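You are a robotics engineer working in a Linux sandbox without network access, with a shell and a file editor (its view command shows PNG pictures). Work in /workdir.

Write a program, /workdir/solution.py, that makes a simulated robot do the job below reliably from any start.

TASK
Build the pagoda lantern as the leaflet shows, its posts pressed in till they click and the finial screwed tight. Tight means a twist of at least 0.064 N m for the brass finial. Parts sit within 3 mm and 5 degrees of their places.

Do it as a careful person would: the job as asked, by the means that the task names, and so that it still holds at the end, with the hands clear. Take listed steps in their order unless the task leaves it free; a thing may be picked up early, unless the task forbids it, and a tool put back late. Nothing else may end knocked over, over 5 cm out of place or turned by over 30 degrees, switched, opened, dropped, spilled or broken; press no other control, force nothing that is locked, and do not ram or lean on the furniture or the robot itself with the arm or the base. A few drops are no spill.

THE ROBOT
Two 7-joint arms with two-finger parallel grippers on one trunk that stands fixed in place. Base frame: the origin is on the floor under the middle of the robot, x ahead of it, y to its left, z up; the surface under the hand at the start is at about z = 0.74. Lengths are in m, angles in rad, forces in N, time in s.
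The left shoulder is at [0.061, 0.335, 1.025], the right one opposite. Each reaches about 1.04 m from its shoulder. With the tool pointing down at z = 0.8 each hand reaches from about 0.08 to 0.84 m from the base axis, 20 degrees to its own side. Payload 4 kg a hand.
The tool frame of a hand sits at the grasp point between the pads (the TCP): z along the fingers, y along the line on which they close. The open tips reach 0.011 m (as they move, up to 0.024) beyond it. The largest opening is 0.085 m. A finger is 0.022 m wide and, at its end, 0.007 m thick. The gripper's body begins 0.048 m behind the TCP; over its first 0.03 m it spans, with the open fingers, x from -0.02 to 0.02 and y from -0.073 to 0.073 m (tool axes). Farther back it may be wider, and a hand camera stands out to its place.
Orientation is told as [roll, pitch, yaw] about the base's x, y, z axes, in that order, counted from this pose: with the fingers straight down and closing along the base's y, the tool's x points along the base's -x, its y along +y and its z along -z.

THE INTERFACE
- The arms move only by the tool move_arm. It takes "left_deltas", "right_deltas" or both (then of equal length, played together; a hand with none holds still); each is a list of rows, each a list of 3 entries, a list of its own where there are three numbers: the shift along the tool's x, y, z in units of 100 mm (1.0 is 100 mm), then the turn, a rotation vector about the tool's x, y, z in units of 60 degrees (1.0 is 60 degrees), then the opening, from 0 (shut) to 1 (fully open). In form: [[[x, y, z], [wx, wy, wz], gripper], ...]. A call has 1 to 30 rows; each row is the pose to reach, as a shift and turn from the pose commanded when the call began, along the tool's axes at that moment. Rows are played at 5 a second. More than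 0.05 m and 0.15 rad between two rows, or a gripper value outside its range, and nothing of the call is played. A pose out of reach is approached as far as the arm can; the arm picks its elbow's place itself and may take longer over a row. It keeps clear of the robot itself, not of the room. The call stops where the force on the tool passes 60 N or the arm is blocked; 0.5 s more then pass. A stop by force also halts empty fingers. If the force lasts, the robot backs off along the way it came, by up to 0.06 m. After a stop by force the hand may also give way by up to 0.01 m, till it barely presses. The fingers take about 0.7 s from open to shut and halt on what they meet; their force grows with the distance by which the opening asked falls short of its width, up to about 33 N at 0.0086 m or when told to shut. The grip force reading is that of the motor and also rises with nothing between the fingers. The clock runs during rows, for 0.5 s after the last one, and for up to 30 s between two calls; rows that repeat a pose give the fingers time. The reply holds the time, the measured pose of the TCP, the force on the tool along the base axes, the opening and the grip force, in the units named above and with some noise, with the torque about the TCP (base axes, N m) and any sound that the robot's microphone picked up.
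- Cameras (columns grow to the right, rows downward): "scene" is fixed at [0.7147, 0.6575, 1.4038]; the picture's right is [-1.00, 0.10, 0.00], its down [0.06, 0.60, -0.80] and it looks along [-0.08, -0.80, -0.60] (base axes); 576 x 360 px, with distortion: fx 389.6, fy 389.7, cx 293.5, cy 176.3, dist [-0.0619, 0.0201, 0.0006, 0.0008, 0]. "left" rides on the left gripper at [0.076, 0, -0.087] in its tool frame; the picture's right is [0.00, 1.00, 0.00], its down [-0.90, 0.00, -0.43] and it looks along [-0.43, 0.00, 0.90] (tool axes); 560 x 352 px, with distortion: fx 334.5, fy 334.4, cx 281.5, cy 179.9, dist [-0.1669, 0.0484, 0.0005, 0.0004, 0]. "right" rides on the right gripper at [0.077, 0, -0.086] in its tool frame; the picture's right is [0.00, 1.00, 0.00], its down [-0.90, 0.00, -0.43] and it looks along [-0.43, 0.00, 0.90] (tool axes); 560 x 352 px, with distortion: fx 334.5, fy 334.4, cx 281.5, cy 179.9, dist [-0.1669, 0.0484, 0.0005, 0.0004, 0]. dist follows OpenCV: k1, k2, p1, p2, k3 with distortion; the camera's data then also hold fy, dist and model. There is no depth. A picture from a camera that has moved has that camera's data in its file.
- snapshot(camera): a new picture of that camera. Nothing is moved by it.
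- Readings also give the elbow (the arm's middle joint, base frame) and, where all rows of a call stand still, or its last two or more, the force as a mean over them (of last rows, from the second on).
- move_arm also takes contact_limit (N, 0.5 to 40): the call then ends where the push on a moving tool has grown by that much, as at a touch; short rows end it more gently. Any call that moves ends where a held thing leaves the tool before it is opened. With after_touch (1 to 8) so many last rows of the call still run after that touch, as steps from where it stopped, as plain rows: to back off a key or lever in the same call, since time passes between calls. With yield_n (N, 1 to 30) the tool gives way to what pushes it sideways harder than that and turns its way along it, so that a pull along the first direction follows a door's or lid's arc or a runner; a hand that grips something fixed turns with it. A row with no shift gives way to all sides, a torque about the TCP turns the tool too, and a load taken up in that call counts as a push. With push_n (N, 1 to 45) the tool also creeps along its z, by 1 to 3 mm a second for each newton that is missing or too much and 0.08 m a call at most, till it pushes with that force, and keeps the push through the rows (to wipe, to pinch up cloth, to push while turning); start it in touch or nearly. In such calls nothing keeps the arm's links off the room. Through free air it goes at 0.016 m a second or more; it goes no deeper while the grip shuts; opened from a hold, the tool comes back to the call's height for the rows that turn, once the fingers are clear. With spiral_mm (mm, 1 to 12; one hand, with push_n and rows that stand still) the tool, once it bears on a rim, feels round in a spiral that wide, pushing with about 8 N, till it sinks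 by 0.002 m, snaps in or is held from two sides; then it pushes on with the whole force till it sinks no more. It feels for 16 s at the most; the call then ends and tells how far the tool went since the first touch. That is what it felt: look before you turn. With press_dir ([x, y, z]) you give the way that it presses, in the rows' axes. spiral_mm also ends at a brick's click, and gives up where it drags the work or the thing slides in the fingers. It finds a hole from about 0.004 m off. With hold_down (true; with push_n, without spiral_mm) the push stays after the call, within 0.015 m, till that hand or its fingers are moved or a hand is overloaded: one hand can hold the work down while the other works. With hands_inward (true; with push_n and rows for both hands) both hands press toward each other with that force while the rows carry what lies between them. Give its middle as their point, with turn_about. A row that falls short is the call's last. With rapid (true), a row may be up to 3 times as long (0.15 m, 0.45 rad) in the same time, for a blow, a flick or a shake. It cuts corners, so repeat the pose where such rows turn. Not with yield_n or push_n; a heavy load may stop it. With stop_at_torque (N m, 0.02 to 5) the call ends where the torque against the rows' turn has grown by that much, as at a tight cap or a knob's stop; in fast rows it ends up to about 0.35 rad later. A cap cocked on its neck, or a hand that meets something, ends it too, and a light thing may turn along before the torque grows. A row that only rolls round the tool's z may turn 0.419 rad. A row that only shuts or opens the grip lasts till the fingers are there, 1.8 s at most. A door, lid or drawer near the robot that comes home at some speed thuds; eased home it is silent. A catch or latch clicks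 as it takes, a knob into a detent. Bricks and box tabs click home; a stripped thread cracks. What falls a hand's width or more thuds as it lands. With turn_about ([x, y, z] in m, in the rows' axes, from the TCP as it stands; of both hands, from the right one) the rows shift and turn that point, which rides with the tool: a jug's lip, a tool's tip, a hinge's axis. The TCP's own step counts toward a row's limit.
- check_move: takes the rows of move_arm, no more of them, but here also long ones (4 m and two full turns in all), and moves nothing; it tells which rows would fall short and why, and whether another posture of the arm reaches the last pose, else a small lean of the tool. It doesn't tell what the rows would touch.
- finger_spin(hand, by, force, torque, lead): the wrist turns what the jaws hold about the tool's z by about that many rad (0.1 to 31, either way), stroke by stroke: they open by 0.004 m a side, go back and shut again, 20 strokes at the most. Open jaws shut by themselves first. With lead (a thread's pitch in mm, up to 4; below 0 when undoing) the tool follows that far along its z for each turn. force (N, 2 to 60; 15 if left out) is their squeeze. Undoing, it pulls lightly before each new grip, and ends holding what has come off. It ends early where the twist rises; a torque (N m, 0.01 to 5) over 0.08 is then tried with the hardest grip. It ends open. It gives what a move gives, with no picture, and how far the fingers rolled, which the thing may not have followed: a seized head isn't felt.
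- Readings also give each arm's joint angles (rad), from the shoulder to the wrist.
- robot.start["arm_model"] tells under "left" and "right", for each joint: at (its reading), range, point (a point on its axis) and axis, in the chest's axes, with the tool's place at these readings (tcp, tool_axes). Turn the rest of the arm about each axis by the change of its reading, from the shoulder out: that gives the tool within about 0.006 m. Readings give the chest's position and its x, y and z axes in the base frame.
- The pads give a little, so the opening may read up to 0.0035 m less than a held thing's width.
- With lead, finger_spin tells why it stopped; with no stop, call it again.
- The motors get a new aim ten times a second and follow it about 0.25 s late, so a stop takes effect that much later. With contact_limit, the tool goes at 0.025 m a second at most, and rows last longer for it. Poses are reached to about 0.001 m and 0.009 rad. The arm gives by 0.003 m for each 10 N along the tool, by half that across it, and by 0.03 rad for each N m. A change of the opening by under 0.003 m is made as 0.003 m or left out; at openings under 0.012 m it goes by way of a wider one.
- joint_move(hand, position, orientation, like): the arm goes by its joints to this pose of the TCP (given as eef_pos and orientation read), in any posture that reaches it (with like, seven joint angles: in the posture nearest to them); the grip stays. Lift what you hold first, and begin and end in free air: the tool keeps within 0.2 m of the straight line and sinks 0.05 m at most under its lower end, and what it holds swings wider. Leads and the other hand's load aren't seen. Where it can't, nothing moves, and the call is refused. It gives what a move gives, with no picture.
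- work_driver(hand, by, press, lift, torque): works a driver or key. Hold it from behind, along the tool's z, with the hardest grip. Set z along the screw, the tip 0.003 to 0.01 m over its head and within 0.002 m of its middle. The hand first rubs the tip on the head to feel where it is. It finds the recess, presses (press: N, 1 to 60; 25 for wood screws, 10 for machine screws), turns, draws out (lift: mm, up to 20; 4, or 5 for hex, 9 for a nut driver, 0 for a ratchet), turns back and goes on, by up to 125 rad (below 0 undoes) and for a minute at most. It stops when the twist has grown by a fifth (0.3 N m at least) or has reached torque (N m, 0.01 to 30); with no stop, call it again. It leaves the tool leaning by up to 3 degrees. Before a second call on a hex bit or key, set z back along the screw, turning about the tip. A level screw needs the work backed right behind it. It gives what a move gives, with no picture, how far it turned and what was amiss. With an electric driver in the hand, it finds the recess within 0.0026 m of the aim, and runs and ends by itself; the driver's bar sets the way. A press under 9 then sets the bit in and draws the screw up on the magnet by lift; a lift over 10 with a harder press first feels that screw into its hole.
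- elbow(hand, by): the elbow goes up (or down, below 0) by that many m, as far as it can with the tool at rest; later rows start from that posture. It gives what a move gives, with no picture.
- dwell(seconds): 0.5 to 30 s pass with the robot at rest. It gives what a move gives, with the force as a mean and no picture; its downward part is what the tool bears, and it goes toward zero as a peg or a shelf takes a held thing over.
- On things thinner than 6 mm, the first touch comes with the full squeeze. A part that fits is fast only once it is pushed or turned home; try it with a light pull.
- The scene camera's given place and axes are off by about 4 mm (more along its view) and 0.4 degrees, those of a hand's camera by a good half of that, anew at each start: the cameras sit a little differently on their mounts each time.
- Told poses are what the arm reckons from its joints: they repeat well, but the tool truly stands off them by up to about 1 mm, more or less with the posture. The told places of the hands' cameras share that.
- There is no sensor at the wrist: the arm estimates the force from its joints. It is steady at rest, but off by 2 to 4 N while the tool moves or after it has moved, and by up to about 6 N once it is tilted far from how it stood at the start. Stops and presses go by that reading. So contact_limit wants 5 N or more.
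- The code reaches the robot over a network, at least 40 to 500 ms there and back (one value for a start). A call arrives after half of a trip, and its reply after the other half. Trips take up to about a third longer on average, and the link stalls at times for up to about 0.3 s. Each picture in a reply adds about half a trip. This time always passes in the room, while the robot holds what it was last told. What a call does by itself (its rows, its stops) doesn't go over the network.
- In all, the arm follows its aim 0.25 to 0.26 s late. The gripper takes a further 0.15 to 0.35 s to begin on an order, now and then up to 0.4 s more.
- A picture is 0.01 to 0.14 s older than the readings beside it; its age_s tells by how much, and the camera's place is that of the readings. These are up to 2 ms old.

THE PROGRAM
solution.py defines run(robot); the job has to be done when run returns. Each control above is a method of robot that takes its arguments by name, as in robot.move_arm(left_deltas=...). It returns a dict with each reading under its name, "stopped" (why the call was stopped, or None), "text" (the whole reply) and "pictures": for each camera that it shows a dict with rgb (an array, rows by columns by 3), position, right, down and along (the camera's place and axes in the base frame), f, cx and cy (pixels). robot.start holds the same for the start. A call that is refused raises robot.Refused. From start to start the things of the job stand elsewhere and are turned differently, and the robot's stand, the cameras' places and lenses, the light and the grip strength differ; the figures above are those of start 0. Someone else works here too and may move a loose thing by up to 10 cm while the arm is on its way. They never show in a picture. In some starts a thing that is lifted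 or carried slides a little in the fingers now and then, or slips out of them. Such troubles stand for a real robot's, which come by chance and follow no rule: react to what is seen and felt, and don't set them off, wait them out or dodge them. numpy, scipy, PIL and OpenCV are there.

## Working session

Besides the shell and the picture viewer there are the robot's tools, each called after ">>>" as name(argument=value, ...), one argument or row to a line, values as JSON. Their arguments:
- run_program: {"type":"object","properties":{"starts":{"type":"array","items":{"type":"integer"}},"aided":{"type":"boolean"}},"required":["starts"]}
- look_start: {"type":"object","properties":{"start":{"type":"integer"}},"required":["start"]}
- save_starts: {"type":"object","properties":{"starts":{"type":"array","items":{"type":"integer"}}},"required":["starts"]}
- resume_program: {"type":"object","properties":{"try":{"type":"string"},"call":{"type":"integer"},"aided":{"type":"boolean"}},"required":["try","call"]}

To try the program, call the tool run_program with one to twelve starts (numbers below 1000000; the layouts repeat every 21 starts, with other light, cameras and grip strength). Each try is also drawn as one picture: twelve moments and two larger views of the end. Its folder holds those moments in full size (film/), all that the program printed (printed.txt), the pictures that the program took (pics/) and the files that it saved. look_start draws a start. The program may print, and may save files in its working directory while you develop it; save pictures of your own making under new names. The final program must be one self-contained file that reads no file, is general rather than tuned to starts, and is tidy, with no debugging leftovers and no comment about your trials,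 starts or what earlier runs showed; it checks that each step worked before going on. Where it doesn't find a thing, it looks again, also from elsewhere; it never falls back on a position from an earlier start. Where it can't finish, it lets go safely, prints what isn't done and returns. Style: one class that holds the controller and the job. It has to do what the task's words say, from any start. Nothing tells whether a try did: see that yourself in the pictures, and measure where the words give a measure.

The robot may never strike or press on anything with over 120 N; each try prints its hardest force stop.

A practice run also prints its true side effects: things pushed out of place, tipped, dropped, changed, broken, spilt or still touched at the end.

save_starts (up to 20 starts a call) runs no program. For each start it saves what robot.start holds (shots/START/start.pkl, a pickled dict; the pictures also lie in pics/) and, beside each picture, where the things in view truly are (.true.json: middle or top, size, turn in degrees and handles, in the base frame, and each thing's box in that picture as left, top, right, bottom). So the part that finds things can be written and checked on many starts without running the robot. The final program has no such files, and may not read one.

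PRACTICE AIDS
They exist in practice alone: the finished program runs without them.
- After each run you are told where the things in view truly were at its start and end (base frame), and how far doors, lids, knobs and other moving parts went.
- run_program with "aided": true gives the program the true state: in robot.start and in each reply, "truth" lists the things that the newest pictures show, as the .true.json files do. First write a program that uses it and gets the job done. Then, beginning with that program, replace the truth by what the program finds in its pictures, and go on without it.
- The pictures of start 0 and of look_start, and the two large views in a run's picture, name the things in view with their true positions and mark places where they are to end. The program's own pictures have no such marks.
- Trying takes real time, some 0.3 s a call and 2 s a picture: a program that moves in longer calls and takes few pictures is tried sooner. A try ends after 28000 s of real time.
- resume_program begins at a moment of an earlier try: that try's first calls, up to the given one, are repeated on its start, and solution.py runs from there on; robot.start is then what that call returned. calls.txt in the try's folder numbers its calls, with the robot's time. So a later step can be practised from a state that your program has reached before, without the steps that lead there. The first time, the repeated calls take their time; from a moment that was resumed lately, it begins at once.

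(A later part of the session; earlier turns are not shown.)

```bash
cd /workdir; cat src/c_plan.py src/d_truth.py
```

```text
    # ---------------------------------------------------------------- planning

    def strain(self, hand, tools):
        """How awkward each pose of the tool is for an arm; infinite where it is out of reach."""
        x, y, z, point = np.moveaxis(tools[..., :3, :], -1, 0)
        span = point - WRIST * z - self.shoulder[hand]
        reach, along = np.linalg.norm(span, axis=-1), unit(span)
        down = unit(along * along[..., 2:] - UP)
        cosine = np.clip((FOREARM ** 2 + reach ** 2 - UPPER_ARM ** 2) / (2 * FOREARM * reach), -1, 1)[..., None]
        forearm = cosine * along + np.sqrt(1 - cosine ** 2) * down
        bend = np.arccos(np.clip((forearm * z).sum(-1), -1, 1))
        roll = np.arctan2((forearm * y).sum(-1), (forearm * x).sum(-1))
        level = np.cross(along, down)
        twist = np.arctan2((z * level).sum(-1), (z * np.cross(level, forearm)).sum(-1))
        lean, side = np.arcsin(np.clip(x[..., 2], -1, 1)), np.arcsin(np.clip(y[..., 2], -1, 1))
        cost = ((np.maximum(reach - 0.68, 0) / 0.04) ** 2 + (roll / 2.2) ** 2 + (twist / 1.5) ** 2
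                + (np.maximum(0.8 - bend, 0) / 0.4) ** 2 + ((lean - 0.2) / 0.5) ** 2 + (side / 0.1) ** 2)
        possible = ((reach < REACH) & (reach > 0.32) & (bend > 0.14) & (bend < 1.92) & (abs(roll) < 2.6)
                    & (abs(twist) < 1.9) & (z[..., 2] < -0.45) & (lean > -0.66) & (abs(side) < 0.2))
        return np.where(possible, cost, np.inf)

    def heights(self, things):
        """The map of how high things stand on the table."""
        heights = self.clutter.copy()
        solids = [placed(thing.pose, box_points(box)) for thing in things for box in BOXES[thing.kind]]
        for corners in sorted(solids, key=lambda corners: corners[:, 2].max()):
            cells = np.round((corners[:, 1::-1] - MAP_CORNER[::-1]) / CELL * 16).astype(np.int32)
            cv2.fillConvexPoly(heights, cv2.convexHull(cells), float(corners[:, 2].max()), shift=4)
        return np.maximum(heights, self.clutter)

    @staticmethod
    def padded(heights, margin):
        size = 2 * int(margin / CELL) + 1
        return cv2.dilate(heights, np.ones((size, size), np.uint8)) + margin

    @staticmethod
    def headroom(tools, points, heights):
        """How far the tool could sink from each pose before one of the points meets the map."""
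        spots = placed(tools.astype(np.float32), points.astype(np.float32))
        cells = np.clip(np.round((spots[..., :2] - MAP_CORNER) / CELL).astype(int), 0, np.array(MAP_SIZE) - 1)
        return (spots[..., 2] - heights[cells[..., 0], cells[..., 1]]).min(-1)

    def crowding(self, tools, opening, things):
        """The cost of standing so near to the things; infinite where the hand would touch them."""
        fingers, body = hand_points(opening)
        heights = self.heights(things)
        cost = np.zeros(len(tools))
        for margin, price in ((0.0025, np.inf), (0.005, 2.0), (0.009, 1.0)):
            fine, wide = self.padded(heights, margin), self.padded(heights, margin + 0.004)
            fine[fine < TABLE + margin + 0.001] = TABLE + 0.002
            open_yet = np.flatnonzero(cost == 0)
            for part in np.array_split(open_yet, len(open_yet) // 2000 + 1):
                near = np.minimum(self.headroom(tools[part], fingers, fine), self.headroom(tools[part], body, wide))
                cost[part[near < 0]] = price
        return cost

    def arch(self, hand, start, end, points, heights):
        """Poses that lead from the start to above the end, no higher than the points need to clear the map."""
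        ground = np.concatenate([[start], self.line(hand, start, end, 0.008, 0.045)])
        needed = ground[:, 2, 3] - np.minimum(self.headroom(ground, points, heights), 0)
        ramps = 0.012 * abs(np.subtract.outer(*[np.arange(len(ground))] * 2))
        needed = (needed - ramps).max(1)
        needed = np.minimum(np.maximum.accumulate(needed), np.maximum.accumulate(needed[::-1])[::-1])
        top = raised(ground, needed - ground[:, 2, 3])
        final = raised(end, max(-self.headroom(end, points, heights), 0))
        return np.array([*self.line(hand, start, top[0], 0.02), *top[:-1:3], top[-1],
                         *self.line(hand, top[-1], final, 0.025)])

    def route(self, hand, start, end, things, held=None):
        """Poses that lead over all things to above the end, by a detour where the arm needs one."""
        points = np.vstack(hand_points(self.opening[hand] if held is None else GRIPS[held.thing.kind].gap))
        if held:
            inside = np.linalg.inv(held.grip)
            points = np.vstack([points] + [placed(inside, box_points(box, 5)) for box in BOXES[held.thing.kind]])
        heights = self.padded(self.heights(things), 0.013)
        direct = self.arch(hand, start, end, points, heights)
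        if np.isfinite(self.strain(hand, direct)).all():
            return direct
        for share, lean in ((0.5, 0.4), (0.0, 0.4), (1.0, 0.4)):
            between = start + share * (end - start)
            stop = tool(*between[:2, 3], max(start[2, 3], end[2, 3]), self.bearing(hand, between), lean)
            first = self.arch(hand, start, stop, points, heights)
            detour = np.concatenate([first, self.arch(hand, first[-1], end, points, heights)])
            if np.isfinite(self.strain(hand, detour)).all():
                return detour
        return direct

    @staticmethod
    def grips(kind, stance):
        """Poses of the tool that would hold a thing that stands or lies like this, in the thing's frame."""
        rule = GRIPS[kind]
        ways, leans = np.meshgrid(np.arange(rule.ways) * 2 * np.pi / rule.ways, np.arange(-31, 32) / 10)
        tip = fingertip(rule.width)
        tools = stance @ tool(z=rule.height, yaw=ways.ravel(), lean=leans.ravel()) @ pose(z=PAD - tip)
        tools = tools[(tools[:, 2, 2] < -np.cos(rule.lean)) & (abs(tools[:, 2, 1]) < 0.2) & (tools[:, 2, 0] > -0.6)]
        corners = box_points((PAD, rule.gap / 2 + 0.007, tip, tip))
        lowest = placed(tools, corners)[..., 2].min(-1)
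        return np.linalg.inv(stance) @ raised(tools, np.maximum(TABLE + rule.floor - lowest, 0))

    def handling(self, kind, poses, grips, things):
        """The cost of holding a thing among other things, for each hand, pose of the thing and grip."""
        tools = poses[:, None] @ grips
        cost = np.array([self.strain(hand, tools) + self.strain(hand, raised(tools, 0.06)) for hand in HANDS]) / 2
        usable = np.isfinite(cost).any(0)
        cost[:, usable] += self.crowding(tools[usable], GRIPS[kind].gap, things)
        return cost

    def onward(self, kind, poses, goals, later, things):
        """The least cost of moving a thing from each of these poses to a goal, with the goal's later cost."""
        if not len(poses) or not len(goals):
            return np.full(len(poses), np.inf)
        grips = self.grips(kind, poses[0])
        putting = (self.handling(kind, goals, grips, things) + later[:, None]).min(1)
        usable = np.isfinite(putting).any(0)
        cost = self.handling(kind, poses, grips[usable], things) + putting[:, None, usable]
        return cost.min((0, 2), initial=np.inf)

    def plan(self, choices, goals, things, later=None):
        """The easiest way to take one of the choices to one of the goals, or None."""
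        options = []
        for thing in choices:
            others = [other for other in things if other is not thing]
            grips = self.grips(thing.kind, thing.pose)
            taking = self.handling(thing.kind, thing.pose[None], grips, others)
            usable = np.isfinite(taking).any((0, 1))
            grips = grips[usable]
            cost = taking[..., usable] + self.handling(thing.kind, goals, grips, others)
            if later is not None:
                cost += later[:, None]
            for index in np.argsort(cost, axis=None)[:min(60, np.isfinite(cost).sum())]:
                hand, goal, grip = np.unravel_index(index, cost.shape)
                options.append(Record(cost=cost[hand, goal, grip], hand=HANDS[hand], thing=thing, others=others,
                                      goal=goal, grip=grips[grip]))
        for plan in sorted(options, key=lambda option: option.cost):
            take, put = plan.thing.pose @ plan.grip, goals[plan.goal] @ plan.grip
            if np.isfinite(self.strain(plan.hand, self.route(plan.hand, take, put, plan.others, plan))).all():
                return plan
        return None

    def easiest(self, tools, things=None):
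        """The hand, and the pose among these, that suit best for work with shut fingers."""
        crowded = 0.0 if things is None else self.crowding(tools, 0.0, things)
        costs = np.array([self.strain(hand, raised(tools, 0.02)) + crowded for hand in HANDS])
        if not np.isfinite(costs).any():
            raise RuntimeError("a place is out of reach")
        hand, index = np.unravel_index(costs.argmin(), costs.shape)
        return HANDS[hand], tools[index]

    def rehearse(self, plinth):
        """Plans the lantern on a plinth that stands there: the hardest step's cost, and all things after it."""
        things = [Record(**vars(thing)) for thing in self.things]
        next(thing for thing in things if thing.kind == "plinth").pose = plinth
        hardest = 0.0
        for thing in things:
            if thing.seat is not None:
                thing.pose = plinth @ thing.seat
        for kind in ("post", "votive", "pane", "roof"):
            for seat in self.free_seats(kind):
                loose = [thing for thing in things if thing.kind == kind and thing.seat is None]
                plan = Record(thing=loose[0], goal=0, cost=0.0)
                if kind in ("post", "pane"):
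                    plan = self.plan(loose, plinth @ seat, things)
                if plan is None:
                    return np.inf, things
                plan.thing.pose, plan.thing.seat = plinth @ seat[plan.goal], seat[plan.goal]
                hardest = max(hardest, plan.cost)
        return hardest, things

    def plinth_places(self):
        """Clear places near the plinth, those first from which its sides are easiest to reach."""
        plinth = self.loose("plinth")[0]
        shifts = [(0.0, 0.0)] + [(r * np.cos(a), r * np.sin(a)) for r in (0.015, 0.03, 0.044, 0.07, 0.1)
                                 for a in np.arange(12) * np.pi / 6]
        moves = np.array([(*shift, turn) for shift in shifts for turn in (0, -0.15, 0.15, -0.3, 0.3, -0.45, 0.45)])
        places = pose(moves[:, 0], moves[:, 1]) @ plinth.pose @ pose(yaw=moves[:, 2])
        size = np.hypot(moves[:, 0], moves[:, 1])
        cost = 15 * size + 10 * (size > 0.045) + abs(moves[:, 2])
        grips = tool(z=GRIPS["pane"].height + 0.13, lean=np.arange(7) / 10)
        cost += np.max([np.min([self.strain(hand, places[:, None, None] @ seat[:, None] @ grips).min((1, 2))
                                for hand in HANDS], 0) for seat in seats("pane")], 0)
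        others = self.heights([thing for thing in self.things if thing is not plinth])
        outline = box_points(BOXES["plinth"][0], 15)
        for margin, price in ((0.02, 0.5), (0.006, np.inf)):
            cost[self.headroom(places, outline, self.padded(others, margin)) < -margin - 0.002] += price
        return places[np.argsort(cost)[:np.isfinite(cost).sum()]]

    def spots(self, things, count=14):
        """Points of the bare table with much room round them, and not far from the robot."""
        free = self.bare & (self.heights(things) <= TABLE)
        room = cv2.distanceTransform(free.astype(np.uint8), cv2.DIST_L2, 5) * CELL
        points = MAP_CORNER + CELL * np.moveaxis(np.indices(MAP_SIZE), 0, -1)
        far = np.min([np.linalg.norm(points - self.shoulder[hand][:2], axis=-1) for hand in HANDS], 0)
        score = np.where(room > 0.035, np.minimum(room, 0.08) - 0.5 * np.maximum(far - 0.68, 0), -np.inf)
        spots = []
        while len(spots) < count and np.isfinite(score).any():
            spots.append(points[np.unravel_index(score.argmax(), MAP_SIZE)])
            score[np.linalg.norm(points - spots[-1], axis=-1) < 0.03] = -np.inf
        return np.array(spots).reshape(-1, 2)

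    def stopovers(self, thing, goals, others):
        """Poses on the table by way of which a thing can get to the goals among others, and the cost from each."""
        around = others + [other for other in self.things if other is not thing]
        x, y = self.spots(around).T[:, :, None]
        floor = self.padded(self.heights(around), 0.008)

        def spread(stance):
            poses = (pose(x, y, 0.0, np.arange(16) * np.pi / 8) @ stance).reshape(-1, 4, 4)
            return poses, self.headroom(poses, box_points(BOXES[thing.kind][0], 9), floor) > -0.018

        poses, clear = spread(pose(z=TABLE))
        if GRIPS[thing.kind].ways > 4:
            cost = np.repeat(self.onward(thing.kind, poses[::16], goals, np.zeros(len(goals)), others), 16)
        else:
            cost = self.onward(thing.kind, poses, goals, np.zeros(len(goals)), others)
        usable = clear & np.isfinite(cost)
        poses, cost = poses[usable], cost[usable] + STOPOVER
        if upright(thing.pose):
            return poses, cost
        lying, clear = spread(pose(*-thing.pose[:2, 3]) @ thing.pose)
        further = self.onward(thing.kind, lying[clear], poses, cost, others) + STOPOVER
        usable = np.isfinite(further)
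        return np.concatenate([poses, lying[clear][usable]]), np.concatenate([cost, further[usable]])

    # ---- truth-based stand-in for the perception
    NAMES={'lantern plinth':'plinth','grooved post':'post','post block':'post block','fretwork pane':'pane','pane block':'pane block','pink votive':'votive','pagoda roof':'roof','brass finial':'finial'}
    shots=0
    tag=''
    def look(self, hand):
        import pickle
        r=self.robot.snapshot(camera=hand); self.shots+=1
        v=Record(hand=hand,truth=r.get('truth') or [],pic=r['pictures'][hand])
        pickle.dump(dict(hand=hand,pic=v.pic,truth=v.truth,tool=self.measured(hand),opening=self.reading[hand+'_opening'],time=self.reading['time_s'],tag=self.tag,
            things=[(t.kind,t.pose,t.seat) for t in self.things],held=self.held and (self.held.thing.kind,self.held.grip)),open('v%03d.pkl'%self.shots,'wb'))
        return v
    def true_pose(self,t,old=None):
        k=self.NAMES[t['name']]; x,y,z=t['centre']; a=np.radians(t['yaw'])
        if k=='finial' and t['tilt']>45:
            if old is not None and not upright(old): return pose(*(np.array(t['centre'])-placed(old,np.array([[0,0,.02]]))[0]))@old
            return pose(x,y,z,a+np.pi,-np.radians(t['tilt']))@pose(z=-0.02)
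        if t['tilt']>20: raise RuntimeError('TILTED '+str(t))
        if k=='pane block': a+=np.pi/2
        if old is not None:
            period={'pane':np.pi,'pane block':np.pi,'votive':1e-6,'finial':1e-6}.get(k,np.pi/2); a0=yaw_of(old); a=a0+(a-a0+period/2)%period-period/2
        return pose(x,y,{'post':0.75,'pane':0.746}.get(k,0.74),a)
    def locate(self, thing, views):
        c=placed(thing.pose,np.array([[0,0,BOXES[thing.kind][-1][3]/2]]))[0]
        for v in views:
            for t in v.truth:
                if self.NAMES.get(t['name'])==thing.kind and np.linalg.norm(c-t['centre'])<0.02:
                    new=self.true_pose(t,thing.pose)
                    if distance(new,thing.pose)>0.002: print('  shifted',thing.kind,(new[:3,3]-thing.pose[:3,3]).round(4))
                    thing.pose=new; return True
        print('  NOT THERE',thing.kind,c.round(3),[(t['centre'],t['tilt']) for v in views for t in v.truth if self.NAMES.get(t['name'])==thing.kind])
        return False
    def survey(self):
        print('SURVEY',self.reading['time_s']); T={}
        for hand,ys in(('left',(0.3,0.05)),('right',(-0.3,-0.08))):
            self.opening[hand]=FULL_OPENING
            for y in ys:
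                self.travel(hand,tool(0.66,y,1.05,0.0,0.5))
                for t in self.look(hand).truth:
                    if t['name'] in self.NAMES: T[(t['name'],)+tuple(np.round(np.array(t['centre'])/0.02))+()]=t
        old=self.things; self.things=[t for t in old if t.seat is not None]
        for t in T.values():
            k=self.NAMES[t['name']]
            if any(o.kind==k and np.linalg.norm(placed(o.pose,np.array([[0,0,BOXES[k][-1][3]/2]]))[0]-t['centre'])<0.015 for o in self.things): continue
            prev=[o.pose for o in old if o.kind==k and k in('plinth','finial')]
            self.things.append(Record(kind=k,pose=self.true_pose(t,prev[0] if prev else None),seat=None))
        print([(t.kind,t.pose[:2,3].round(3).tolist()) for t in self.things])
        if not self.bare.any():
            m=np.zeros(MAP_SIZE,np.uint8); c=np.argwhere(self.heights(self.things)>TABLE)[:,::-1]
            cv2.fillConvexPoly(m,cv2.convexHull(c.astype(np.int32)),1); self.bare=m>0
    def begin(self):
        for hand in HANDS: self.swing(hand,self.rest_pose(hand))
        print([self.reading[h+'_joint angles'] for h in HANDS])
        self.tag='survey'; self.survey(); self.tag='cal'
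        for hand in HANDS[::-1]:
            for yaw,lean in ((-1.3,0.35),(0,0.05),(0,0.75),(1.3,0.35)):
                self.view(hand,self.plinth.pose[:3,3]+0.024*UP,yaw,lean,0.24)
        self.tag=''
    def view(self,hand,point,yaw,lean,far):
        bearing=self.bearing(hand,pose(*point))
        for share in np.linspace(1,0,6):
            target=tool(*point,bearing+share*yaw,share*lean+(1-share)*0.75)@pose(-0.076+far*0.3,0.0,0.087-far*0.954)
            if np.isfinite(self.strain(hand,raised(target,0.02))): break
        self.opening[hand]=FULL_OPENING
        self.travel(hand,target)
        return self.look(hand)
    def inspect(self,thing,hand):
        self.locate(thing,[self.view(hand,thing.pose[:3,3]+0.024*UP,0.0,0.44,0.26)])
    def check_above(self,seat):
        v=self.look(self.held.hand); self.locate(self.plinth,[v]); k=self.held.thing.kind
        P=self.measured(self.held.hand)@np.linalg.inv(self.held.grip); c=placed(P,np.array([[0,0,BOXES[k][-1][3]/2]]))[0]
        ts=[t for t in v.truth if self.NAMES.get(t['name'])==k]
        if ts:
            t=min(ts,key=lambda t:np.linalg.norm(c-t['centre'])); print('  inhand',k,((t['centre']-c)*1e3).round(1),'tilt',t['tilt'])
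```

```bash
cd /workdir; cat src/e_job.py dev/log.py
```

```text
    # ---------------------------------------------------------------- handling the parts

    def loose(self, kind):
        return [thing for thing in self.things if thing.kind == kind and thing.seat is None]

    def free_seats(self, kind):
        taken = [thing.seat for thing in self.things if thing.kind == kind and thing.seat is not None]
        return [seat for seat in seats(kind) if all(distance(seat[0], other) > 0.01 for other in taken)]

    @property
    def plinth(self):
        return self.loose("plinth")[0]

    def holding(self):
        width = GRIPS[self.held.thing.kind].width
        return abs(self.reading[self.held.hand + "_opening"] - width) < min(0.005, 0.6 * width)

    def take(self, plan):
        """Looks at a thing from just above and grips it there; tells whether it is in the hand."""
        hand, thing, rule = plan.hand, plan.thing, GRIPS[plan.thing.kind]
        self.opening[hand] = rule.gap
        self.travel(hand, thing.pose @ plan.grip, 0.045)
        expected = thing.pose @ plan.grip
        if not self.locate(thing, [self.look(hand)]):
            self.survey()
            return False
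        target = thing.pose @ plan.grip
        if distance(target, expected) > 0.008 or abs(target[:3, :3] - expected[:3, :3]).max() > 0.15:
            return False
        self.move(hand, raised(target, self.aim[hand][2, 3] - target[2, 3]))
        if self.feel(hand, target, 7.0, 0.005):
            self.move(hand, raised(self.aim[hand], 0.04), 0.02)
            return False
        error = np.linalg.inv(target) @ self.measured(hand)
        self.held = Record(hand=hand, thing=thing,
                           grip=plan.grip @ pose(error[0, 3], 0.0, error[2, 3], lean=error[2, 0]))
        self.jaws(hand, 0.0)
        if self.holding():
            return True
        self.let_go()
        return False

    def let_go(self):
        hand, thing = self.held.hand, self.held.thing
        if self.holding():
            thing.pose = self.measured(hand) @ np.linalg.inv(self.held.grip)
        self.jaws(hand, GRIPS[thing.kind].gap)
        self.held = None

    def carry(self, goal):
        """Brings the held thing above a goal; tells whether it is still in the hand."""
        stopped = self.travel(self.held.hand, goal @ self.held.grip)
        if self.holding() and not stopped:
            return True
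        if self.holding():
            raise RuntimeError(f"the {self.held.thing.kind} met something on its way")
        self.let_go()
        self.survey()
        return False

    def line_up(self, goal):
        """Holds the thing's foot steady at a pose in free air."""
        hand, grip = self.held.hand, self.held.grip
        self.move(hand, goal @ grip, 0.025)
        for _ in range(3):
            error = goal[:3, 3] - (self.measured(hand) @ np.linalg.inv(grip))[:3, 3]
            if np.hypot(*error[:2]) < 0.0005:
                break
            self.play(hand, [pose(*(0.8 * error)) @ self.aim[hand]] * 2)

    def lower(self, goal, entry=0.0):
        """Lowers the held thing into a goal whose mouth lies at a height; tells how far it stopped short."""
        hand, grip = self.held.hand, self.held.grip
        self.line_up(raised(goal, entry + 0.014))
        drop = self.aim[hand][2, 3] - (goal @ grip)[2, 3]
        self.feel(hand, raised(self.aim[hand], -drop - 0.005))
        return self.shortfall(goal)

    def shortfall(self, goal):
        return self.measured(self.held.hand)[2, 3] - (goal @ self.held.grip)[2, 3]

    def feel_in(self, goal, force):
        """Feels round for the way in from where the held thing bears; tells how far it is then short."""
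        self.push(self.held.hand, force, 3, spiral_mm=5)
        return self.shortfall(goal)

    def put_aside(self, thing, stopovers, later):
        """Puts a thing down at the stopover that costs least in all; tells whether there is a way."""
        plan = self.plan([thing], stopovers, self.things, later)
        if plan and self.take(plan) and self.carry(stopovers[plan.goal]):
            self.lower(stopovers[plan.goal])
            self.let_go()
        return plan is not None

    def fetch(self, kind):
        """Brings a part above a free seat of its kind, by way of the table if need be, and tells that seat."""
        for _ in range(12):
            options = np.concatenate(self.free_seats(kind))
            goals = self.plinth.pose @ options
            plan = self.plan([thing for thing in self.loose(kind) if upright(thing.pose)], goals, self.things)
            if plan is None or (plan.cost > STOPOVER + 1 and kind == "votive"):
                thing = self.loose(kind)[0]
                others = [other for other in self.things if other is not thing]
                if self.put_aside(thing, *self.stopovers(thing, goals, others)):
                    continue
            if plan is None:
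                raise RuntimeError(f"the hands can't bring the {kind} to its place")
            if self.take(plan) and self.carry(goals[plan.goal]):
                self.check_above(options[plan.goal])
                return options[plan.goal]
        raise RuntimeError(f"no {kind} could be fetched")

    def press(self, thing, forces):
        """Presses on a thing's top with shut fingers, harder until it clicks; tells how high its top is."""
        top = placed(thing.pose, np.array([[0, 0, BOXES[thing.kind][0][3]]]))[0]
        yaw, lean = (a.ravel() for a in np.meshgrid(np.arange(-6, 7) / 4, [0.0, 0.15, 0.25, 0.35, 0.45]))
        tip = pose(np.where(lean > 0, PAD - 0.001, 0.0), 0.0, -fingertip(0.0))
        others = [other for other in self.things if other is not thing]
        hand, target = self.easiest(tool(*top, yaw, lean) @ tip, others)
        self.travel(hand, target, 0.016)
        self.jaws(hand, 0.0)
        self.sounds = []
        self.feel(hand, raised(target, -0.008), 6.0, 0.003)
        for force in forces:
            if not self.clicked():
                self.push(hand, force, 6)
        height = self.measured(hand)[2, 3] - target[2, 3]
        self.move(hand, raised(target, 0.02), 0.01)
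        return height

    def clicked(self):
        return any("snap" in sound or "click" in sound for sound in self.sounds)

    # ---------------------------------------------------------------- the steps of the job

    def bring_plinth_into_reach(self):
        """Slides the plinth a little by its ring if one of its sides is out of reach."""
        for _ in range(6):
            if self.rehearse(self.plinth.pose)[0] < 4.5:
                return
            for place in self.plinth_places()[:25]:
                plan = self.plan([self.plinth], place[None], self.things)
                if plan and self.rehearse(place)[0] < 4:
                    break
            else:
                return
            if self.take(plan):
                self.move(plan.hand, raised(self.aim[plan.hand], 0.002))
                self.move(plan.hand, raised(place @ self.held.grip, 0.002), 0.005)
                self.feel(plan.hand, raised(place @ self.held.grip, -0.001))
                self.let_go()
                self.inspect(self.plinth, plan.hand)

    def clear_finial(self):
        """Lays the finial aside beforehand if the finished lantern would be in the way of the hand."""
        for _ in range(3):
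            finial = self.loose("finial")[0]
            later = [thing for thing in self.rehearse(self.plinth.pose)[1] if thing.kind != "finial"]
            stopovers, cost = self.stopovers(finial, self.plinth.pose @ seats("finial")[0], later)
            waiting = self.plan([finial], stopovers, later, cost)
            now = self.plan([finial], stopovers, self.things, cost)
            if upright(finial.pose) or now is None or (waiting and waiting.cost < now.cost + 1):
                return
            self.put_aside(finial, stopovers, cost)

    def fit_post(self):
        seat = self.fetch("post")
        goal, post = self.plinth.pose @ seat, self.held.thing
        self.sounds = []
        if self.lower(goal, 0.011) > 0.005:
            self.feel_in(goal, 12)
        self.let_go()
        post.pose, post.seat = goal, seat
        if not self.clicked():
            self.press(post, (15, 25, 35, 45))

    def fit_votive(self):
        seat = self.fetch("votive")
        goal, votive = self.plinth.pose @ seat, self.held.thing
        if self.lower(goal, 0.009) > 0.005:
            self.feel_in(goal, 8)
        self.let_go()
        votive.pose, votive.seat = goal, seat

    def fit_pane(self):
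        seat = self.fetch("pane")
        goal, pane = self.plinth.pose @ seat, self.held.thing
        if self.lower(goal, 0.105) > 0.05:
            raise RuntimeError("a pane doesn't enter its grooves")
        self.let_go()
        pane.pose, pane.seat = goal, seat

    def fit_roof(self):
        seat = self.fetch("roof")
        goal, roof = self.plinth.pose @ seat, self.held.thing
        if self.lower(goal, 0.01) > 0.005:
            self.feel_in(goal, 8)
        self.let_go()
        roof.pose, roof.seat = goal, seat

    def fit_finial(self):
        seat = self.fetch("finial")
        goal, finial = self.plinth.pose @ seat, self.held.thing
        if self.lower(goal, 0.003) > 0.0018:
            self.feel_in(goal, 8)
        self.let_go()
        finial.seat = seat
        self.screw(finial)

    def screw(self, finial):
        """Runs the finial down in strokes about its own axis, for which the tool may lean, and tightens it."""
        rule, stroke = GRIPS["finial"], 1.05
        hand = min(HANDS, key=lambda hand: np.linalg.norm(finial.pose[:3, 3] - self.shoulder[hand]))
        middle, turned = self.bearing(hand, finial.pose), 0.0

        def grip(yaw, lean):
            sunk = min(turned * THREAD_PITCH / (2 * np.pi), THREAD_LENGTH)
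            point = finial.pose[:3, 3] + (rule.height - sunk) * UP
            return tool(*point, middle + yaw, lean) @ pose(z=PAD - fingertip(rule.width))

        def least_lean(yaws, rise):
            for lean in np.arange(13) / 20:
                if np.isfinite(self.strain(hand, raised(grip(yaws, lean), rise))).all():
                    return lean
            raise RuntimeError("the finial is out of reach")

        def turn(yaw, lean, **options):
            now = tool_numbers(self.aim[hand], middle)[3:5] - (middle, 0)
            count = int(np.hypot(yaw - now[0], lean - now[1]) / 0.13) + 1
            return self.play(hand, grip(*np.linspace(now, (yaw, lean), count + 1)[1:].T), **options)

        lean = max(least_lean(np.array([-stroke, stroke]), 0.01), least_lean(0.0, 0.05))
        self.opening[hand] = rule.gap
        self.travel(hand, grip(0.0, lean), 0.045)
        self.feel(hand, grip(0.0, lean), 7.0)
        for _ in range(40):
            turn(stroke, lean)
            self.trim(hand, 0.5)
            if self.jaws(hand, 0.021) < 0.0235:
                raise RuntimeError("the finial is off its stud")
            stopped = turn(-stroke, lean, stop_at_torque=0.15)
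            turned += stroke - (tool_numbers(self.aim[hand], middle)[3] - middle)
            self.jaws(hand, rule.gap)
            if turned > 2 * np.pi * (THREAD_LENGTH / THREAD_PITCH - (0.5 if stopped else -0.1)):
                turn(0.0, least_lean(0.0, 0.0))
                if self.tighten(hand) and self.tighten(hand):
                    turn(0.0, lean)
                    return
        raise RuntimeError("the finial doesn't come tight")

    def tighten(self, hand):
        """Twists the finial on, and tells whether it stood firm against more than the twist wanted."""
        stopped = self.call("finger_spin", hand=hand, by=0.7, lead=THREAD_PITCH * 1e3, torque=TIGHT)
        self.aim[hand] = self.measured(hand)
        return stopped and "torque asked for" in self.reading["stopped"]

    def withdraw(self):
        for hand in sorted(HANDS, key=lambda hand: -distance(self.aim[hand], self.rest_pose(hand))):
            if distance(self.aim[hand], self.rest_pose(hand)) > 0.05:
                self.travel(hand, self.rest_pose(hand))

    def build(self):
        try:
            self.begin()
            self.bring_plinth_into_reach()
            self.clear_finial()
            for kind, fit in (("post", self.fit_post), ("votive", self.fit_votive), ("pane", self.fit_pane),
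                              ("roof", self.fit_roof), ("finial", self.fit_finial)):
                while self.free_seats(kind):
                    fit()
        except RuntimeError as trouble:
            print("Not finished:", trouble)
        self.withdraw()


def run(robot):
    LanternBuilder(robot).build()


def _wrap(name,show):
    f=getattr(LanternBuilder,name)
    def g(self,*a,**k):
        r=f(self,*a,**k); s=show(self,r,*a,**k)
        if s: print('%6.1f'%self.reading['time_s'],name,s)
        return r
    setattr(LanternBuilder,name,g)
def _call(self,r,control,**k):
    x=[l[:200] for l in self.reading['text'].split('\n') if not l.startswith(('left_','right_','left j','right j','chest','time_s')) and 'changed by as much' not in l]
    return x and control+' '+str(x)
_wrap('call',_call)
_wrap('take',lambda s,r,p:'%s %s %s cost %.1f %s op %.4f q %s'%(p.thing.kind,p.hand,r,p.cost,tool_numbers(s.aim[p.hand]).round(3).tolist(),s.reading[p.hand+'_opening'],s.reading[p.hand+'_joint angles']))
_wrap('lower',lambda s,r,*a:'short %.1f %s q %s'%(r*1e3,tool_numbers(s.aim[s.held.hand]).round(3).tolist(),s.reading[s.held.hand+'_joint angles']))
_wrap('feel_in',lambda s,r,*a:'short %.1f'%(r*1e3))
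_wrap('press',lambda s,r,*a:'height %.1f %s'%(r*1e3,s.sounds))
_wrap('push',lambda s,r,h,f,*a,**k:'%s F %s'%(f,s.reading[h+'_contact_force']))
_wrap('put_aside',lambda s,r,t,*a:'%s -> %s %s up %.2f'%(t.kind,r,t.pose[:3,3].round(3),t.pose[2,2]))
_wrap('bring_plinth_into_reach',lambda s,r:'%s %.2f'%(s.plinth.pose[:3,3].round(3),yaw_of(s.plinth.pose)))
```

```bash
cd /workdir; cat dev/fit1.py dev/cam.py dev/mont.py dev/base.py dev/truthworld.py dev/t_job.py; ls runs/016_start4 | head -80; ls shots/0
```

```text
import sys,glob; sys.path.insert(0,'dev')
from cam import *
from base import rpy,rot,rv
from scipy.optimize import least_squares
from scipy.ndimage import map_coordinates, gaussian_filter1d
def pj(p,pos,A,X):
    c=(X-pos)@A.T; x=c[:,0]/c[:,2]; y=c[:,1]/c[:,2]; k1,k2,p1,p2,k3=p['dist']; r=x*x+y*y; g=1+r*(k1+r*(k2+r*k3))
    return np.c_[p['f']*(x*g+2*p1*x*y+p2*(r+2*x*x))+p['cx'],p['fy']*(y*g+p1*(r+2*y*y)+2*p2*x*y)+p['cy']]
def square(h,z,n,c=(0,0),m=0.85):
    t=np.linspace(-m,m,n)*h; P=[];N=[]
    for k in range(4):
        R=rot([0,0,k*np.pi/2]); P.append(np.c_[np.full(n,h),t,np.full(n,z)]@R.T+[*c,0]); N.append(np.tile(R[:,0],(n,1)))
    return np.vstack(P),np.vstack(N)
def circ(r,z,n):
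    a=np.arange(n)*2*np.pi/n; N=np.c_[np.cos(a),np.sin(a),0*a]; return N*r+[0,0,z],N
def model(g):
    h,sp,sh,ro,ri,rz=g
    parts=[square(h,0,16)]+[square(sh,0,3,(a*sp,b*sp),0.5) for a in(-1,1) for b in(-1,1)]+[circ(ro,rz,32),circ(ri,rz,32)]
    kind=np.concatenate([np.full(len(p[0]),k) for k,p in zip([0,1,1,1,1,2,3],parts)])
    return np.vstack([p[0] for p in parts]),np.vstack([p[1] for p in parts]),kind
def cam(v,m):
    p=v['pic']; A=axes(p); U,_,V=np.linalg.svd(A); A=U@V
    return p['position']+m[:3]@A, rot(m[3:]).T@A
def measure(v,pos,A,P,N,kind,W):
    p=v['pic']; im=p['rgb'].astype(float)
    uv=pj(p,pos,A,P); T=np.cross([0,0,1],N); t=pj(p,pos,A,P+1e-4*T)-uv; t/=np.linalg.norm(t,axis=1)[:,None]
    n=np.c_[t[:,1],-t[:,0]]; n*=np.sign(((pj(p,pos,A,P+1e-4*N)-uv)*n).sum(1))[:,None]
    s=np.arange(-W-2,W+2.01,0.25)
    pr=0
    for o in(-1,0,1):
        q=uv[:,None]+n[:,None]*s[None,:,None]+o*t[:,None]
        pr=pr+np.stack([map_coordinates(im[...,c],[q[...,1],q[...,0]],order=1,mode='nearest') for c in range(3)],-1)/3
    d=gaussian_filter1d(pr,2.4,axis=1,order=1)*4
    g=np.where(kind[:,None]==3,-1,1)*np.where(kind[:,None]==2,-1,1)*(d[...,0]+d[...,1])
    g=np.where(kind[:,None]==3,-g,g); g=np.where(kind[:,None]==1,d[...,2]*2,g)
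    g=g[:,8:-8]; ss=s[8:-8]; k=np.clip(g.argmax(1),1,len(ss)-2); i=np.arange(len(k))
    a,b,c=g[i,k-1],g[i,k],g[i,k+1]; off=ss[k]+0.25*0.5*(a-c)/(a-2*b+c-1e-9)
    ok=(b>12)&(np.abs(off)<W-0.3)&(uv>4).all(1)&(uv<[555,347]).all(1)
    return uv+n*off[:,None],n,ok
if __name__=='__main__':
  R=sys.argv[1]
  for h in('left','right'):
    V=[L(f) for f in sorted(glob.glob(f'{R}/cal_{h}*.pkl'))]
    t=[t for t in V[0]['truth'] if t['name']=='lantern plinth'][0]
    x=np.r_[t['centre'][:2],0.762,np.radians(t['yaw']),0,0,np.zeros(6),0.068,0.05,0.005,0.025,0.0215,0.011]
    def world(x):
        P,N,k=model(x[12:18]); Rw=rot([x[4],x[5],0])@rot([0,0,x[3]]); return P@Rw.T+x[:3],N@Rw.T,k
    for W in(8,5,3,2,2):
        P,N,k=world(x); M=[measure(v,*cam(v,x[6:12]),P,N,k,W) for v in V]
        def res(x,split=False):
            P=world(x)[0]; r=[((pj(v['pic'],*cam(v,x[6:12]),P)-m[0])*m[1]).sum(1)[m[2]] for v,m in zip(V,M)]
            return r if split else np.concatenate(r)
        x=least_squares(res,x,loss='cauchy',f_scale=0.5,x_scale=1e-3).x
    print(h,'pose',x[:6].round(5),'\n mount',(x[6:12]*1e3).round(2),'\n geo',(x[12:]*1e3).round(2))
    print(' rms',[np.round(np.median(np.abs(r)),2).item() for r in res(x,True)])
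    P=world(x)[0]
    for v,m in zip(V,M):
        f=lambda d:((pj(v['pic'],*cam(v,x[6:12]),(P-x[:3])@rot([0,0,d[3]]).T+x[:3]+d[:3])-m[0])*m[1]).sum(1)[m[2]]
        o=least_squares(f,np.zeros(4),loss='cauchy',f_scale=0.5,x_scale=1e-3); print('  ',(o.x*1e3).round(2),np.median(np.abs(o.fun)).round(3),m[2].sum())
    v=V[0]; p,Rt=np.array(v['last'][h+'_eef_pos']),rpy(*v['last'][h+'_orientation'])
    print(' told mount',Rt.T@(v['pic']['position']-p), (axes(v['pic'])@Rt).round(4))
import numpy as np, cv2, pickle
def K(p): return np.array([[p['f'],0,p['cx']],[0,p.get('fy',p['f']),p['cy']],[0,0,1.]])
def axes(p): return np.array([p['right'],p['down'],p['along']],float)
def proj(p,X):
    X=np.asarray(X,float).reshape(-1,3)
    c=(X-p['position'])@axes(p).T
    return cv2.projectPoints(c,np.zeros(3),np.zeros(3),K(p),np.array(p['dist'],float))[0].reshape(-1,2)
def rays(p,uv):
    n=cv2.undistortPointsIter(np.asarray(uv,float).reshape(-1,1,2),K(p),np.array(p['dist'],float),None,None,(3,40,1e-9)).reshape(-1,2)
    return np.c_[n,np.ones(len(n))]@axes(p)
def onz(p,uv,z):
    r=rays(p,uv); t=(z-p['position'][2])/r[:,2]
    return p['position']+r*t[:,None]
def tri(obs):
    A=np.zeros((3,3));b=np.zeros(3)
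    for p,uv in obs:
        r=rays(p,[uv])[0]; r/=np.linalg.norm(r); M=np.eye(3)-np.outer(r,r); A+=M; b+=M@p['position']
    return np.linalg.solve(A,b)
def L(f): return pickle.load(open(f,'rb'))
import cv2,numpy as np,sys
# usage: mont.py out scale cols [rot] files...
out=sys.argv[1]; sc=float(sys.argv[2]); cols=int(sys.argv[3]); fs=sys.argv[4:]
rot=fs[0]=='rot'
if rot: fs=fs[1:]
ims=[]
for f in fs:
    im=cv2.imread(f)
    if rot: im=im[::-1,::-1].copy()
    im=cv2.resize(im,None,fx=sc,fy=sc,interpolation=cv2.INTER_CUBIC if sc>=1 else cv2.INTER_AREA)
    if ims and im.shape!=ims[0].shape: im=cv2.resize(im,ims[0].shape[1::-1])
    cv2.putText(im,f.split('/')[-1][:-4],(5,16),0,0.5,(0,0,255),1); ims.append(im)
while len(ims)%cols: ims.append(np.zeros_like(ims[0]))
cv2.imwrite(out,np.vstack([np.hstack(ims[i:i+cols]) for i in range(0,len(ims),cols)]))
import numpy as np, cv2, pickle
from scipy.spatial.transform import Rotation as Rot
DOWN = np.diag([-1.0, 1.0, -1.0])
def rot(v): return cv2.Rodrigues(np.asarray(v,float))[0]
def rv(R): return Rot.from_matrix(R).as_rotvec()
def rpy(r=0,p=0,y=0): return Rot.from_euler('xyz',[r,p,y]).as_matrix() @ DOWN
def tool(az,lean=0.0):
    """camera side toward azimuth az; fingers lean toward the camera side"""
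    return rot([0,0,az])@rot([0,-lean,0])@np.diag([1.,-1,-1])
AM={'left': {'at': [-0.28746, 0.42848, -0.7772, 1.43676, 0.30072, 1.39749, 2.64609], 'range': [[-3.05433, 3.05433], [-2.19911, 2.19911], [-3.05433, 3.05433], [0.03491, 2.53073], [-3.05433, 3.05433], [-2.04204, 2.04204], [-3.05433, 3.05433]], 'point': [[0.06, 0.33, -0.1284], [0.0585, 0.3352, 0.0], [0.1405, 0.366, 0.1914], [0.2217, 0.3853, 0.3846], [0.3997, 0.2822, 0.3506], [0.4914, 0.2324, 0.3324], [0.4914, 0.2323, 0.1649]], 'axis': [[0.0, 0.0, -1.0], [-0.2836, 0.959, 0.0], [0.3984, 0.1178, 0.9096], [0.4095, 0.8645, -0.2913], [0.8666, -0.4685, -0.172], [0.4756, 0.8796, 0.0005], [0.0006, 0.0003, -1.0]], 'slides': [False, False, False, False, False, False, False], 'tcp': [0.4915, 0.2323, 0.0229], 'tool_axes': [[-1.0, 0.0002, -0.0006], [0.0002, 1.0, 0.0003], [0.0006, 0.0003, -1.0]]}, 'right': {'at': [-0.58626, 0.62779, -1.33919, 1.49906, 0.61244, 1.49313, 2.38587], 'range': [[-3.05433, 3.05433], [-2.19911, 2.19911], [-3.05433, 3.05433], [0.03491, 2.53073], [-3.05433, 3.05433], [-2.04204, 2.04204], [-3.05433, 3.05433]], 'point': [[0.06, -0.33, -0.1284], [0.057, -0.3345, 0.0], [0.1564, -0.4082, 0.1703], [0.256, -0.4725, 0.3442], [0.4041, -0.3262, 0.3319], [0.4809, -0.2538, 0.3238], [0.4811, -0.2537, 0.1563]], 'axis': [[0.0, 0.0, 1.0], [0.5533, 0.833, 0.0], [-0.4893, 0.325, -0.8093], [-0.5291, 0.627, 0.5717], [-0.7266, -0.6828, 0.0764], [-0.6849, 0.7286, -0.0018], [-0.0021, 0.0006, 1.0]], 'slides': [False, False, False, False, False, False, False], 'tcp': [0.4814, -0.2538, 0.0143], 'tool_axes': [[-1.0, 0.0013, -0.0021], [0.0013, 1.0, -0.0006], [0.0021, -0.0006, -1.0]]}}
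class Kin:
    def __init__(s,m,chest,axes):
        A=np.array(axes,float).T
        s.q0=np.array(m['at']); s.lim=np.array(m['range'])
        s.pt=np.array(m['point'])@A.T+chest; s.ax=np.array(m['axis'])@A.T; s.ax/=np.linalg.norm(s.ax,axis=1)[:,None]
        s.tcp=A@m['tcp']+chest; s.R=A@np.array(m['tool_axes']).T
    def fk(s,q):
        R=np.eye(3);t=np.zeros(3);P=[];A=[]
        for i in range(7):
            P.append(R@s.pt[i]+t);A.append(R@s.ax[i])
            r=rot(s.ax[i]*(q[i]-s.q0[i])); t=t+R@(s.pt[i]-r@s.pt[i]); R=R@r
        return R@s.tcp+t,R@s.R,np.array(P),np.array(A)
    def ik(s,p,R,q,j3=-0.3):
        q=np.array(q,float)
        for _ in range(60):
            pp,RR,P,A=s.fk(q)
            e=np.r_[p-pp,0.3*rv(R@RR.T)]
            J=np.c_[np.cross(A,pp-P),0.3*A].T
            Jp=J.T@np.linalg.inv(J@J.T+1e-4*np.eye(6))
            n=np.zeros(7); n[2]=j3-q[2]
            dq=Jp@e+(np.eye(7)-Jp@J)@n
            q+=dq*min(1,0.3/np.abs(dq).max()); q[3]=max(q[3],0.1)
        q[6]=(q[6]+np.pi)%(2*np.pi)-np.pi
        return q,np.linalg.norm(e)
class B:
    def __init__(s, robot):
        s.r=robot; s.last=robot.start; s.grip={'left':1.0,'right':1.0}; s.n=0
        s.truth=robot.start.get('truth')
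        s.cmd={h:s.pose(h) for h in s.grip}
        if 1:
            s.kin={h:Kin(robot.start.get('arm_model',AM)[h],np.array(robot.start['chest position']),robot.start['chest axes']) for h in s.grip}
    def pose(s,h):
        return np.array(s.last[h+'_eef_pos']), rpy(*s.last[h+'_orientation'])
    def rows(s,h,p,R,g,step=0.045,astep=0.14):
        p0,R0=s.cmd[h]
        d=R0.T@(np.array(p)-p0); w=rv(R0.T@R)
        n=max(1,int(np.ceil(max(np.linalg.norm(d)/step,np.linalg.norm(w)/astep))))
        return [[list(d*k/n*10),list(w*k/n/(np.pi/3)),g] for k in range(1,n+1)]
    def go(s,h,p,R=None,g=None,step=0.045,astep=0.14,extra=0,**kw):
        if g is not None: s.grip[h]=g
        if R is None: R=s.cmd[h][1]
        if p is None: p=s.cmd[h][0]
        while True:
            rows=s.rows(h,p,R,s.grip[h],step,astep)
            rows+= [rows[-1]]*extra
            s.last=s.r.move_arm(**{h+'_deltas':rows[:30]},**kw)
            row=rows[:30][-1]; p0,R0=s.cmd[h]
            s.cmd[h]=(p0+R0@row[0]/10,R0@rot(np.array(row[1])*np.pi/3))
            if s.last['stopped'] or 'push_n' in kw or np.linalg.norm(s.cmd[h][0]-s.pose(h)[0])>0.006: s.cmd[h]=s.pose(h)
            if len(rows)<=30 or s.last['stopped']: break
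        return s.last
    def jgo(s,h,p,R):
        q,e=s.kin[h].ik(np.array(p),R,[0.3,0.7,-0.3,1.2,0.2,1.2,0])
        s.last=s.r.joint_move(hand=h,position=list(map(float,p)),orientation=list(Rot.from_matrix(R@DOWN).as_euler('xyz')),like=list(q))
        s.cmd[h]=(np.array(p,float),R); print('ik',q.round(2),e)
    def snap(s,h,name):
        r=s.r.snapshot(camera=h)
        pic=r['pictures'][h]
        pickle.dump({'pic':pic,'hand':h,'last':{k:v for k,v in s.last.items() if k!='pictures'},'truth':r.get('truth')},open(name+'.pkl','wb'))
        cv2.imwrite(name+'.png',pic['rgb'][:,:,::-1])
        if r.get('truth'): s.truth=r['truth']
        return pic
    def aim(s,h,target,dist,R,name,off=0.15):
        along=R@np.array([-0.43,0,0.9])+off*(R@np.array([0.9,0,0.43]))
        p=np.array(target)-dist*along-R@np.array([0.076,0,-0.087])
        s.go(h,p,R,extra=1); s.rep(h,name); s.snap(h,name)
    def thing(s,name): return [t for t in s.truth if t['name']==name]
    def rep(b,h,tag):
        l=b.last; p,R=b.pose(h)
        print(tag,l['time_s'],l[h+'_eef_pos'],'err',((p-b.cmd[h][0])*1e3).round(1),(rv(R@b.cmd[h][1].T)*1e3).round(0),'F',l[h+'_contact_force'],'op',l[h+'_opening'],l[h+'_grip_force'],'Tz',l[h+'_torque'][2],[x[:150] for x in l['text'].split('\n') if not x.startswith(('left_','right_','left j','right j','chest','time'))] or '')
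import json,glob,pickle,numpy as np
NAMES={'lantern plinth':'plinth','grooved post':'post','post block':'post block','fretwork pane':'pane','pane block':'pane block','pink votive':'votive','pagoda roof':'roof','brass finial':'finial'}
def items(s):
    T={}
    for f in glob.glob(f'/workdir/shots/{s}/pics/*.true.json'):
        d=json.load(open(f)); d=d if isinstance(d,list) else d.get('things',d)
        for t in d: T[(t['name'],tuple(t['centre']))]=t
    return list(T.values())
def topose(M,t):
    k=NAMES[t['name']]; x,y,z=t['centre']; a=np.radians(t['yaw'])
    if k=='finial' and t['tilt']>45:
        P=M.pose(x,y,z,a+np.pi,-np.radians(t['tilt'])); return P@M.pose(z=-0.02)
    if k=='pane block': a+=np.pi/2
    return M.pose(x,y,{'post':0.75,'pane':0.746}.get(k,0.74),a)
def world(M,s):
    W=[M.Record(kind=NAMES[t['name']],pose=topose(M,t),seat=None) for t in items(s) if t['name'] in NAMES]
    get=lambda k:[w for w in W if w.kind==k]
    if not get('pane block'):
        p=get('plinth')[0].pose; W.append(M.Record(kind='pane block',pose=M.pose(0.6,p[1,3]+0.21,0.74),seat=None))
    for k,b,locs in(('pane','pane block',[(0,y,0.006) for y in(-.075,-.025,.025,.075)]),('post','post block',[(a,b,0.01) for a in(-.03,.03) for b in(-.03,.03)])):
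        if len(get(k))<4:
            W=[w for w in W if w.kind!=k]+[M.Record(kind=k,pose=get(b)[0].pose@M.pose(*l),seat=None) for l in locs]
    return W
class Fake:
    def __init__(s,i): s.start=pickle.load(open(f'/workdir/shots/{i}/start.pkl','rb'))
# dry run of the whole job against an ideal robot, to test the planning
import sys,time,types; sys.path.insert(0,'/workdir/dev')
from truthworld import *
M=types.ModuleType('M'); exec(''.join(open(f'/workdir/src/{n}.py').read() for n in('a_head','b_arm','c_plan','d_truth','e_job')),M.__dict__)
from scipy.spatial.transform import Rotation as Rot
V=len(sys.argv)>1
class Dry(M.LanternBuilder):
    rows=0
    def call(s,control,**k):
        if control=='move_arm':
            key=[x for x in k if x.endswith('deltas')][0]; R=k[key]; s.rows+=len(R)+3
            p=np.array([[0,0,0]]+[r[0] for r in R])/10; w=Rot.from_rotvec(np.array([[0,0,0]]+[r[1] for r in R])*np.pi/3)
            assert np.linalg.norm(np.diff(p,axis=0),axis=1).max()<0.05 and (w[:-1].inv()*w[1:]).magnitude().max()<0.15,(w[:-1].inv()*w[1:]).magnitude().max()
            h=key[:-7]; T=np.eye(4); T[:3,:3]=w[-1].as_matrix(); T[:3,3]=p[-1]; s.now[h]=s.aim[h]@T
                T[:3,:3]=w[i].as_matrix(); T[:3,3]=p[i]
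                if not np.isfinite(s.strain(h,s.aim[h]@T)): print('   !! unreachable',h,M.tool_numbers(s.aim[h]@T).round(2)); break
        return False
    def measured(s,h): return s.now[h]
    def feel(s,h,t,*a): s.play(h,s.line(h,s.aim[h],t)); return False
    def lower(s,g,e=0): s.move(s.held.hand,g@s.held.grip); return 0
    def jaws(s,h,o): s.opening[h]=o; return 0.027
    def holding(s): return True
    def look(s,h): pass
    def locate(s,*a): return True
    def inspect(s,*a): pass
    def check_above(s,*a): pass
    def tighten(s,h): return True
    def take(s,p):
        s.log.append('%s%s:%.1f'%(p.thing.kind[:3],p.hand[0].upper(),p.cost)); r=super().take(p)
        if V: print(p.thing.kind,p.hand,M.tool_numbers(s.aim[p.hand]).round(2),end=' -> ')
        return r
    def let_go(s):
        if V: print(M.tool_numbers(s.aim[s.held.hand]).round(2))
        super().let_go()
    def begin(s):
        for h in M.HANDS: s.aim[h]=s.now[h]=s.rest_pose(h)
        import cv2
        m=np.zeros(M.MAP_SIZE,np.uint8); c=np.argwhere(s.heights(s.things)>0.74)[:,::-1]
        cv2.fillConvexPoly(m,cv2.convexHull(c.astype(np.int32)),1); s.bare=m>0; s.bare[140:290,300:545]=1
for i in map(int,sys.argv[1:]) if V else range(20):
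    Dry.now={h:np.eye(4) for h in M.HANDS}; b=Dry(Fake(i)); b.log=[]; b.things=world(M,i); t=time.time(); p0=b.plinth.pose.copy()
    b.build()
    print(i,' '.join(b.log),'| moved %.0fmm %.2f'%(M.distance(p0,b.plinth.pose)*1e3,M.wrap(M.yaw_of(b.plinth.pose)-M.yaw_of(p0))),'rows',b.rows,'%.0fs'%(time.time()-t))
calls.txt
film
film.png
pics
printed.txt
solution.py
v001.pkl
v002.pkl
v003.pkl
v004.pkl
v005.pkl
v006.pkl
v007.pkl
v008.pkl
v009.pkl
v010.pkl
v011.pkl
v012.pkl
v013.pkl
v014.pkl
v015.pkl
v016.pkl
v017.pkl
v018.pkl
v019.pkl
v020.pkl
v021.pkl
v022.pkl
v023.pkl
v024.pkl
v025.pkl
v026.pkl
v027.pkl
v028.pkl
v029.pkl
v030.pkl
v031.pkl
v032.pkl
v033.pkl
v034.pkl
v035.pkl
v036.pkl
v037.pkl
v038.pkl
v039.pkl
v040.pkl
v041.pkl
v042.pkl
v043.pkl
v044.pkl
v045.pkl
v046.pkl
pics
start.pkl
```

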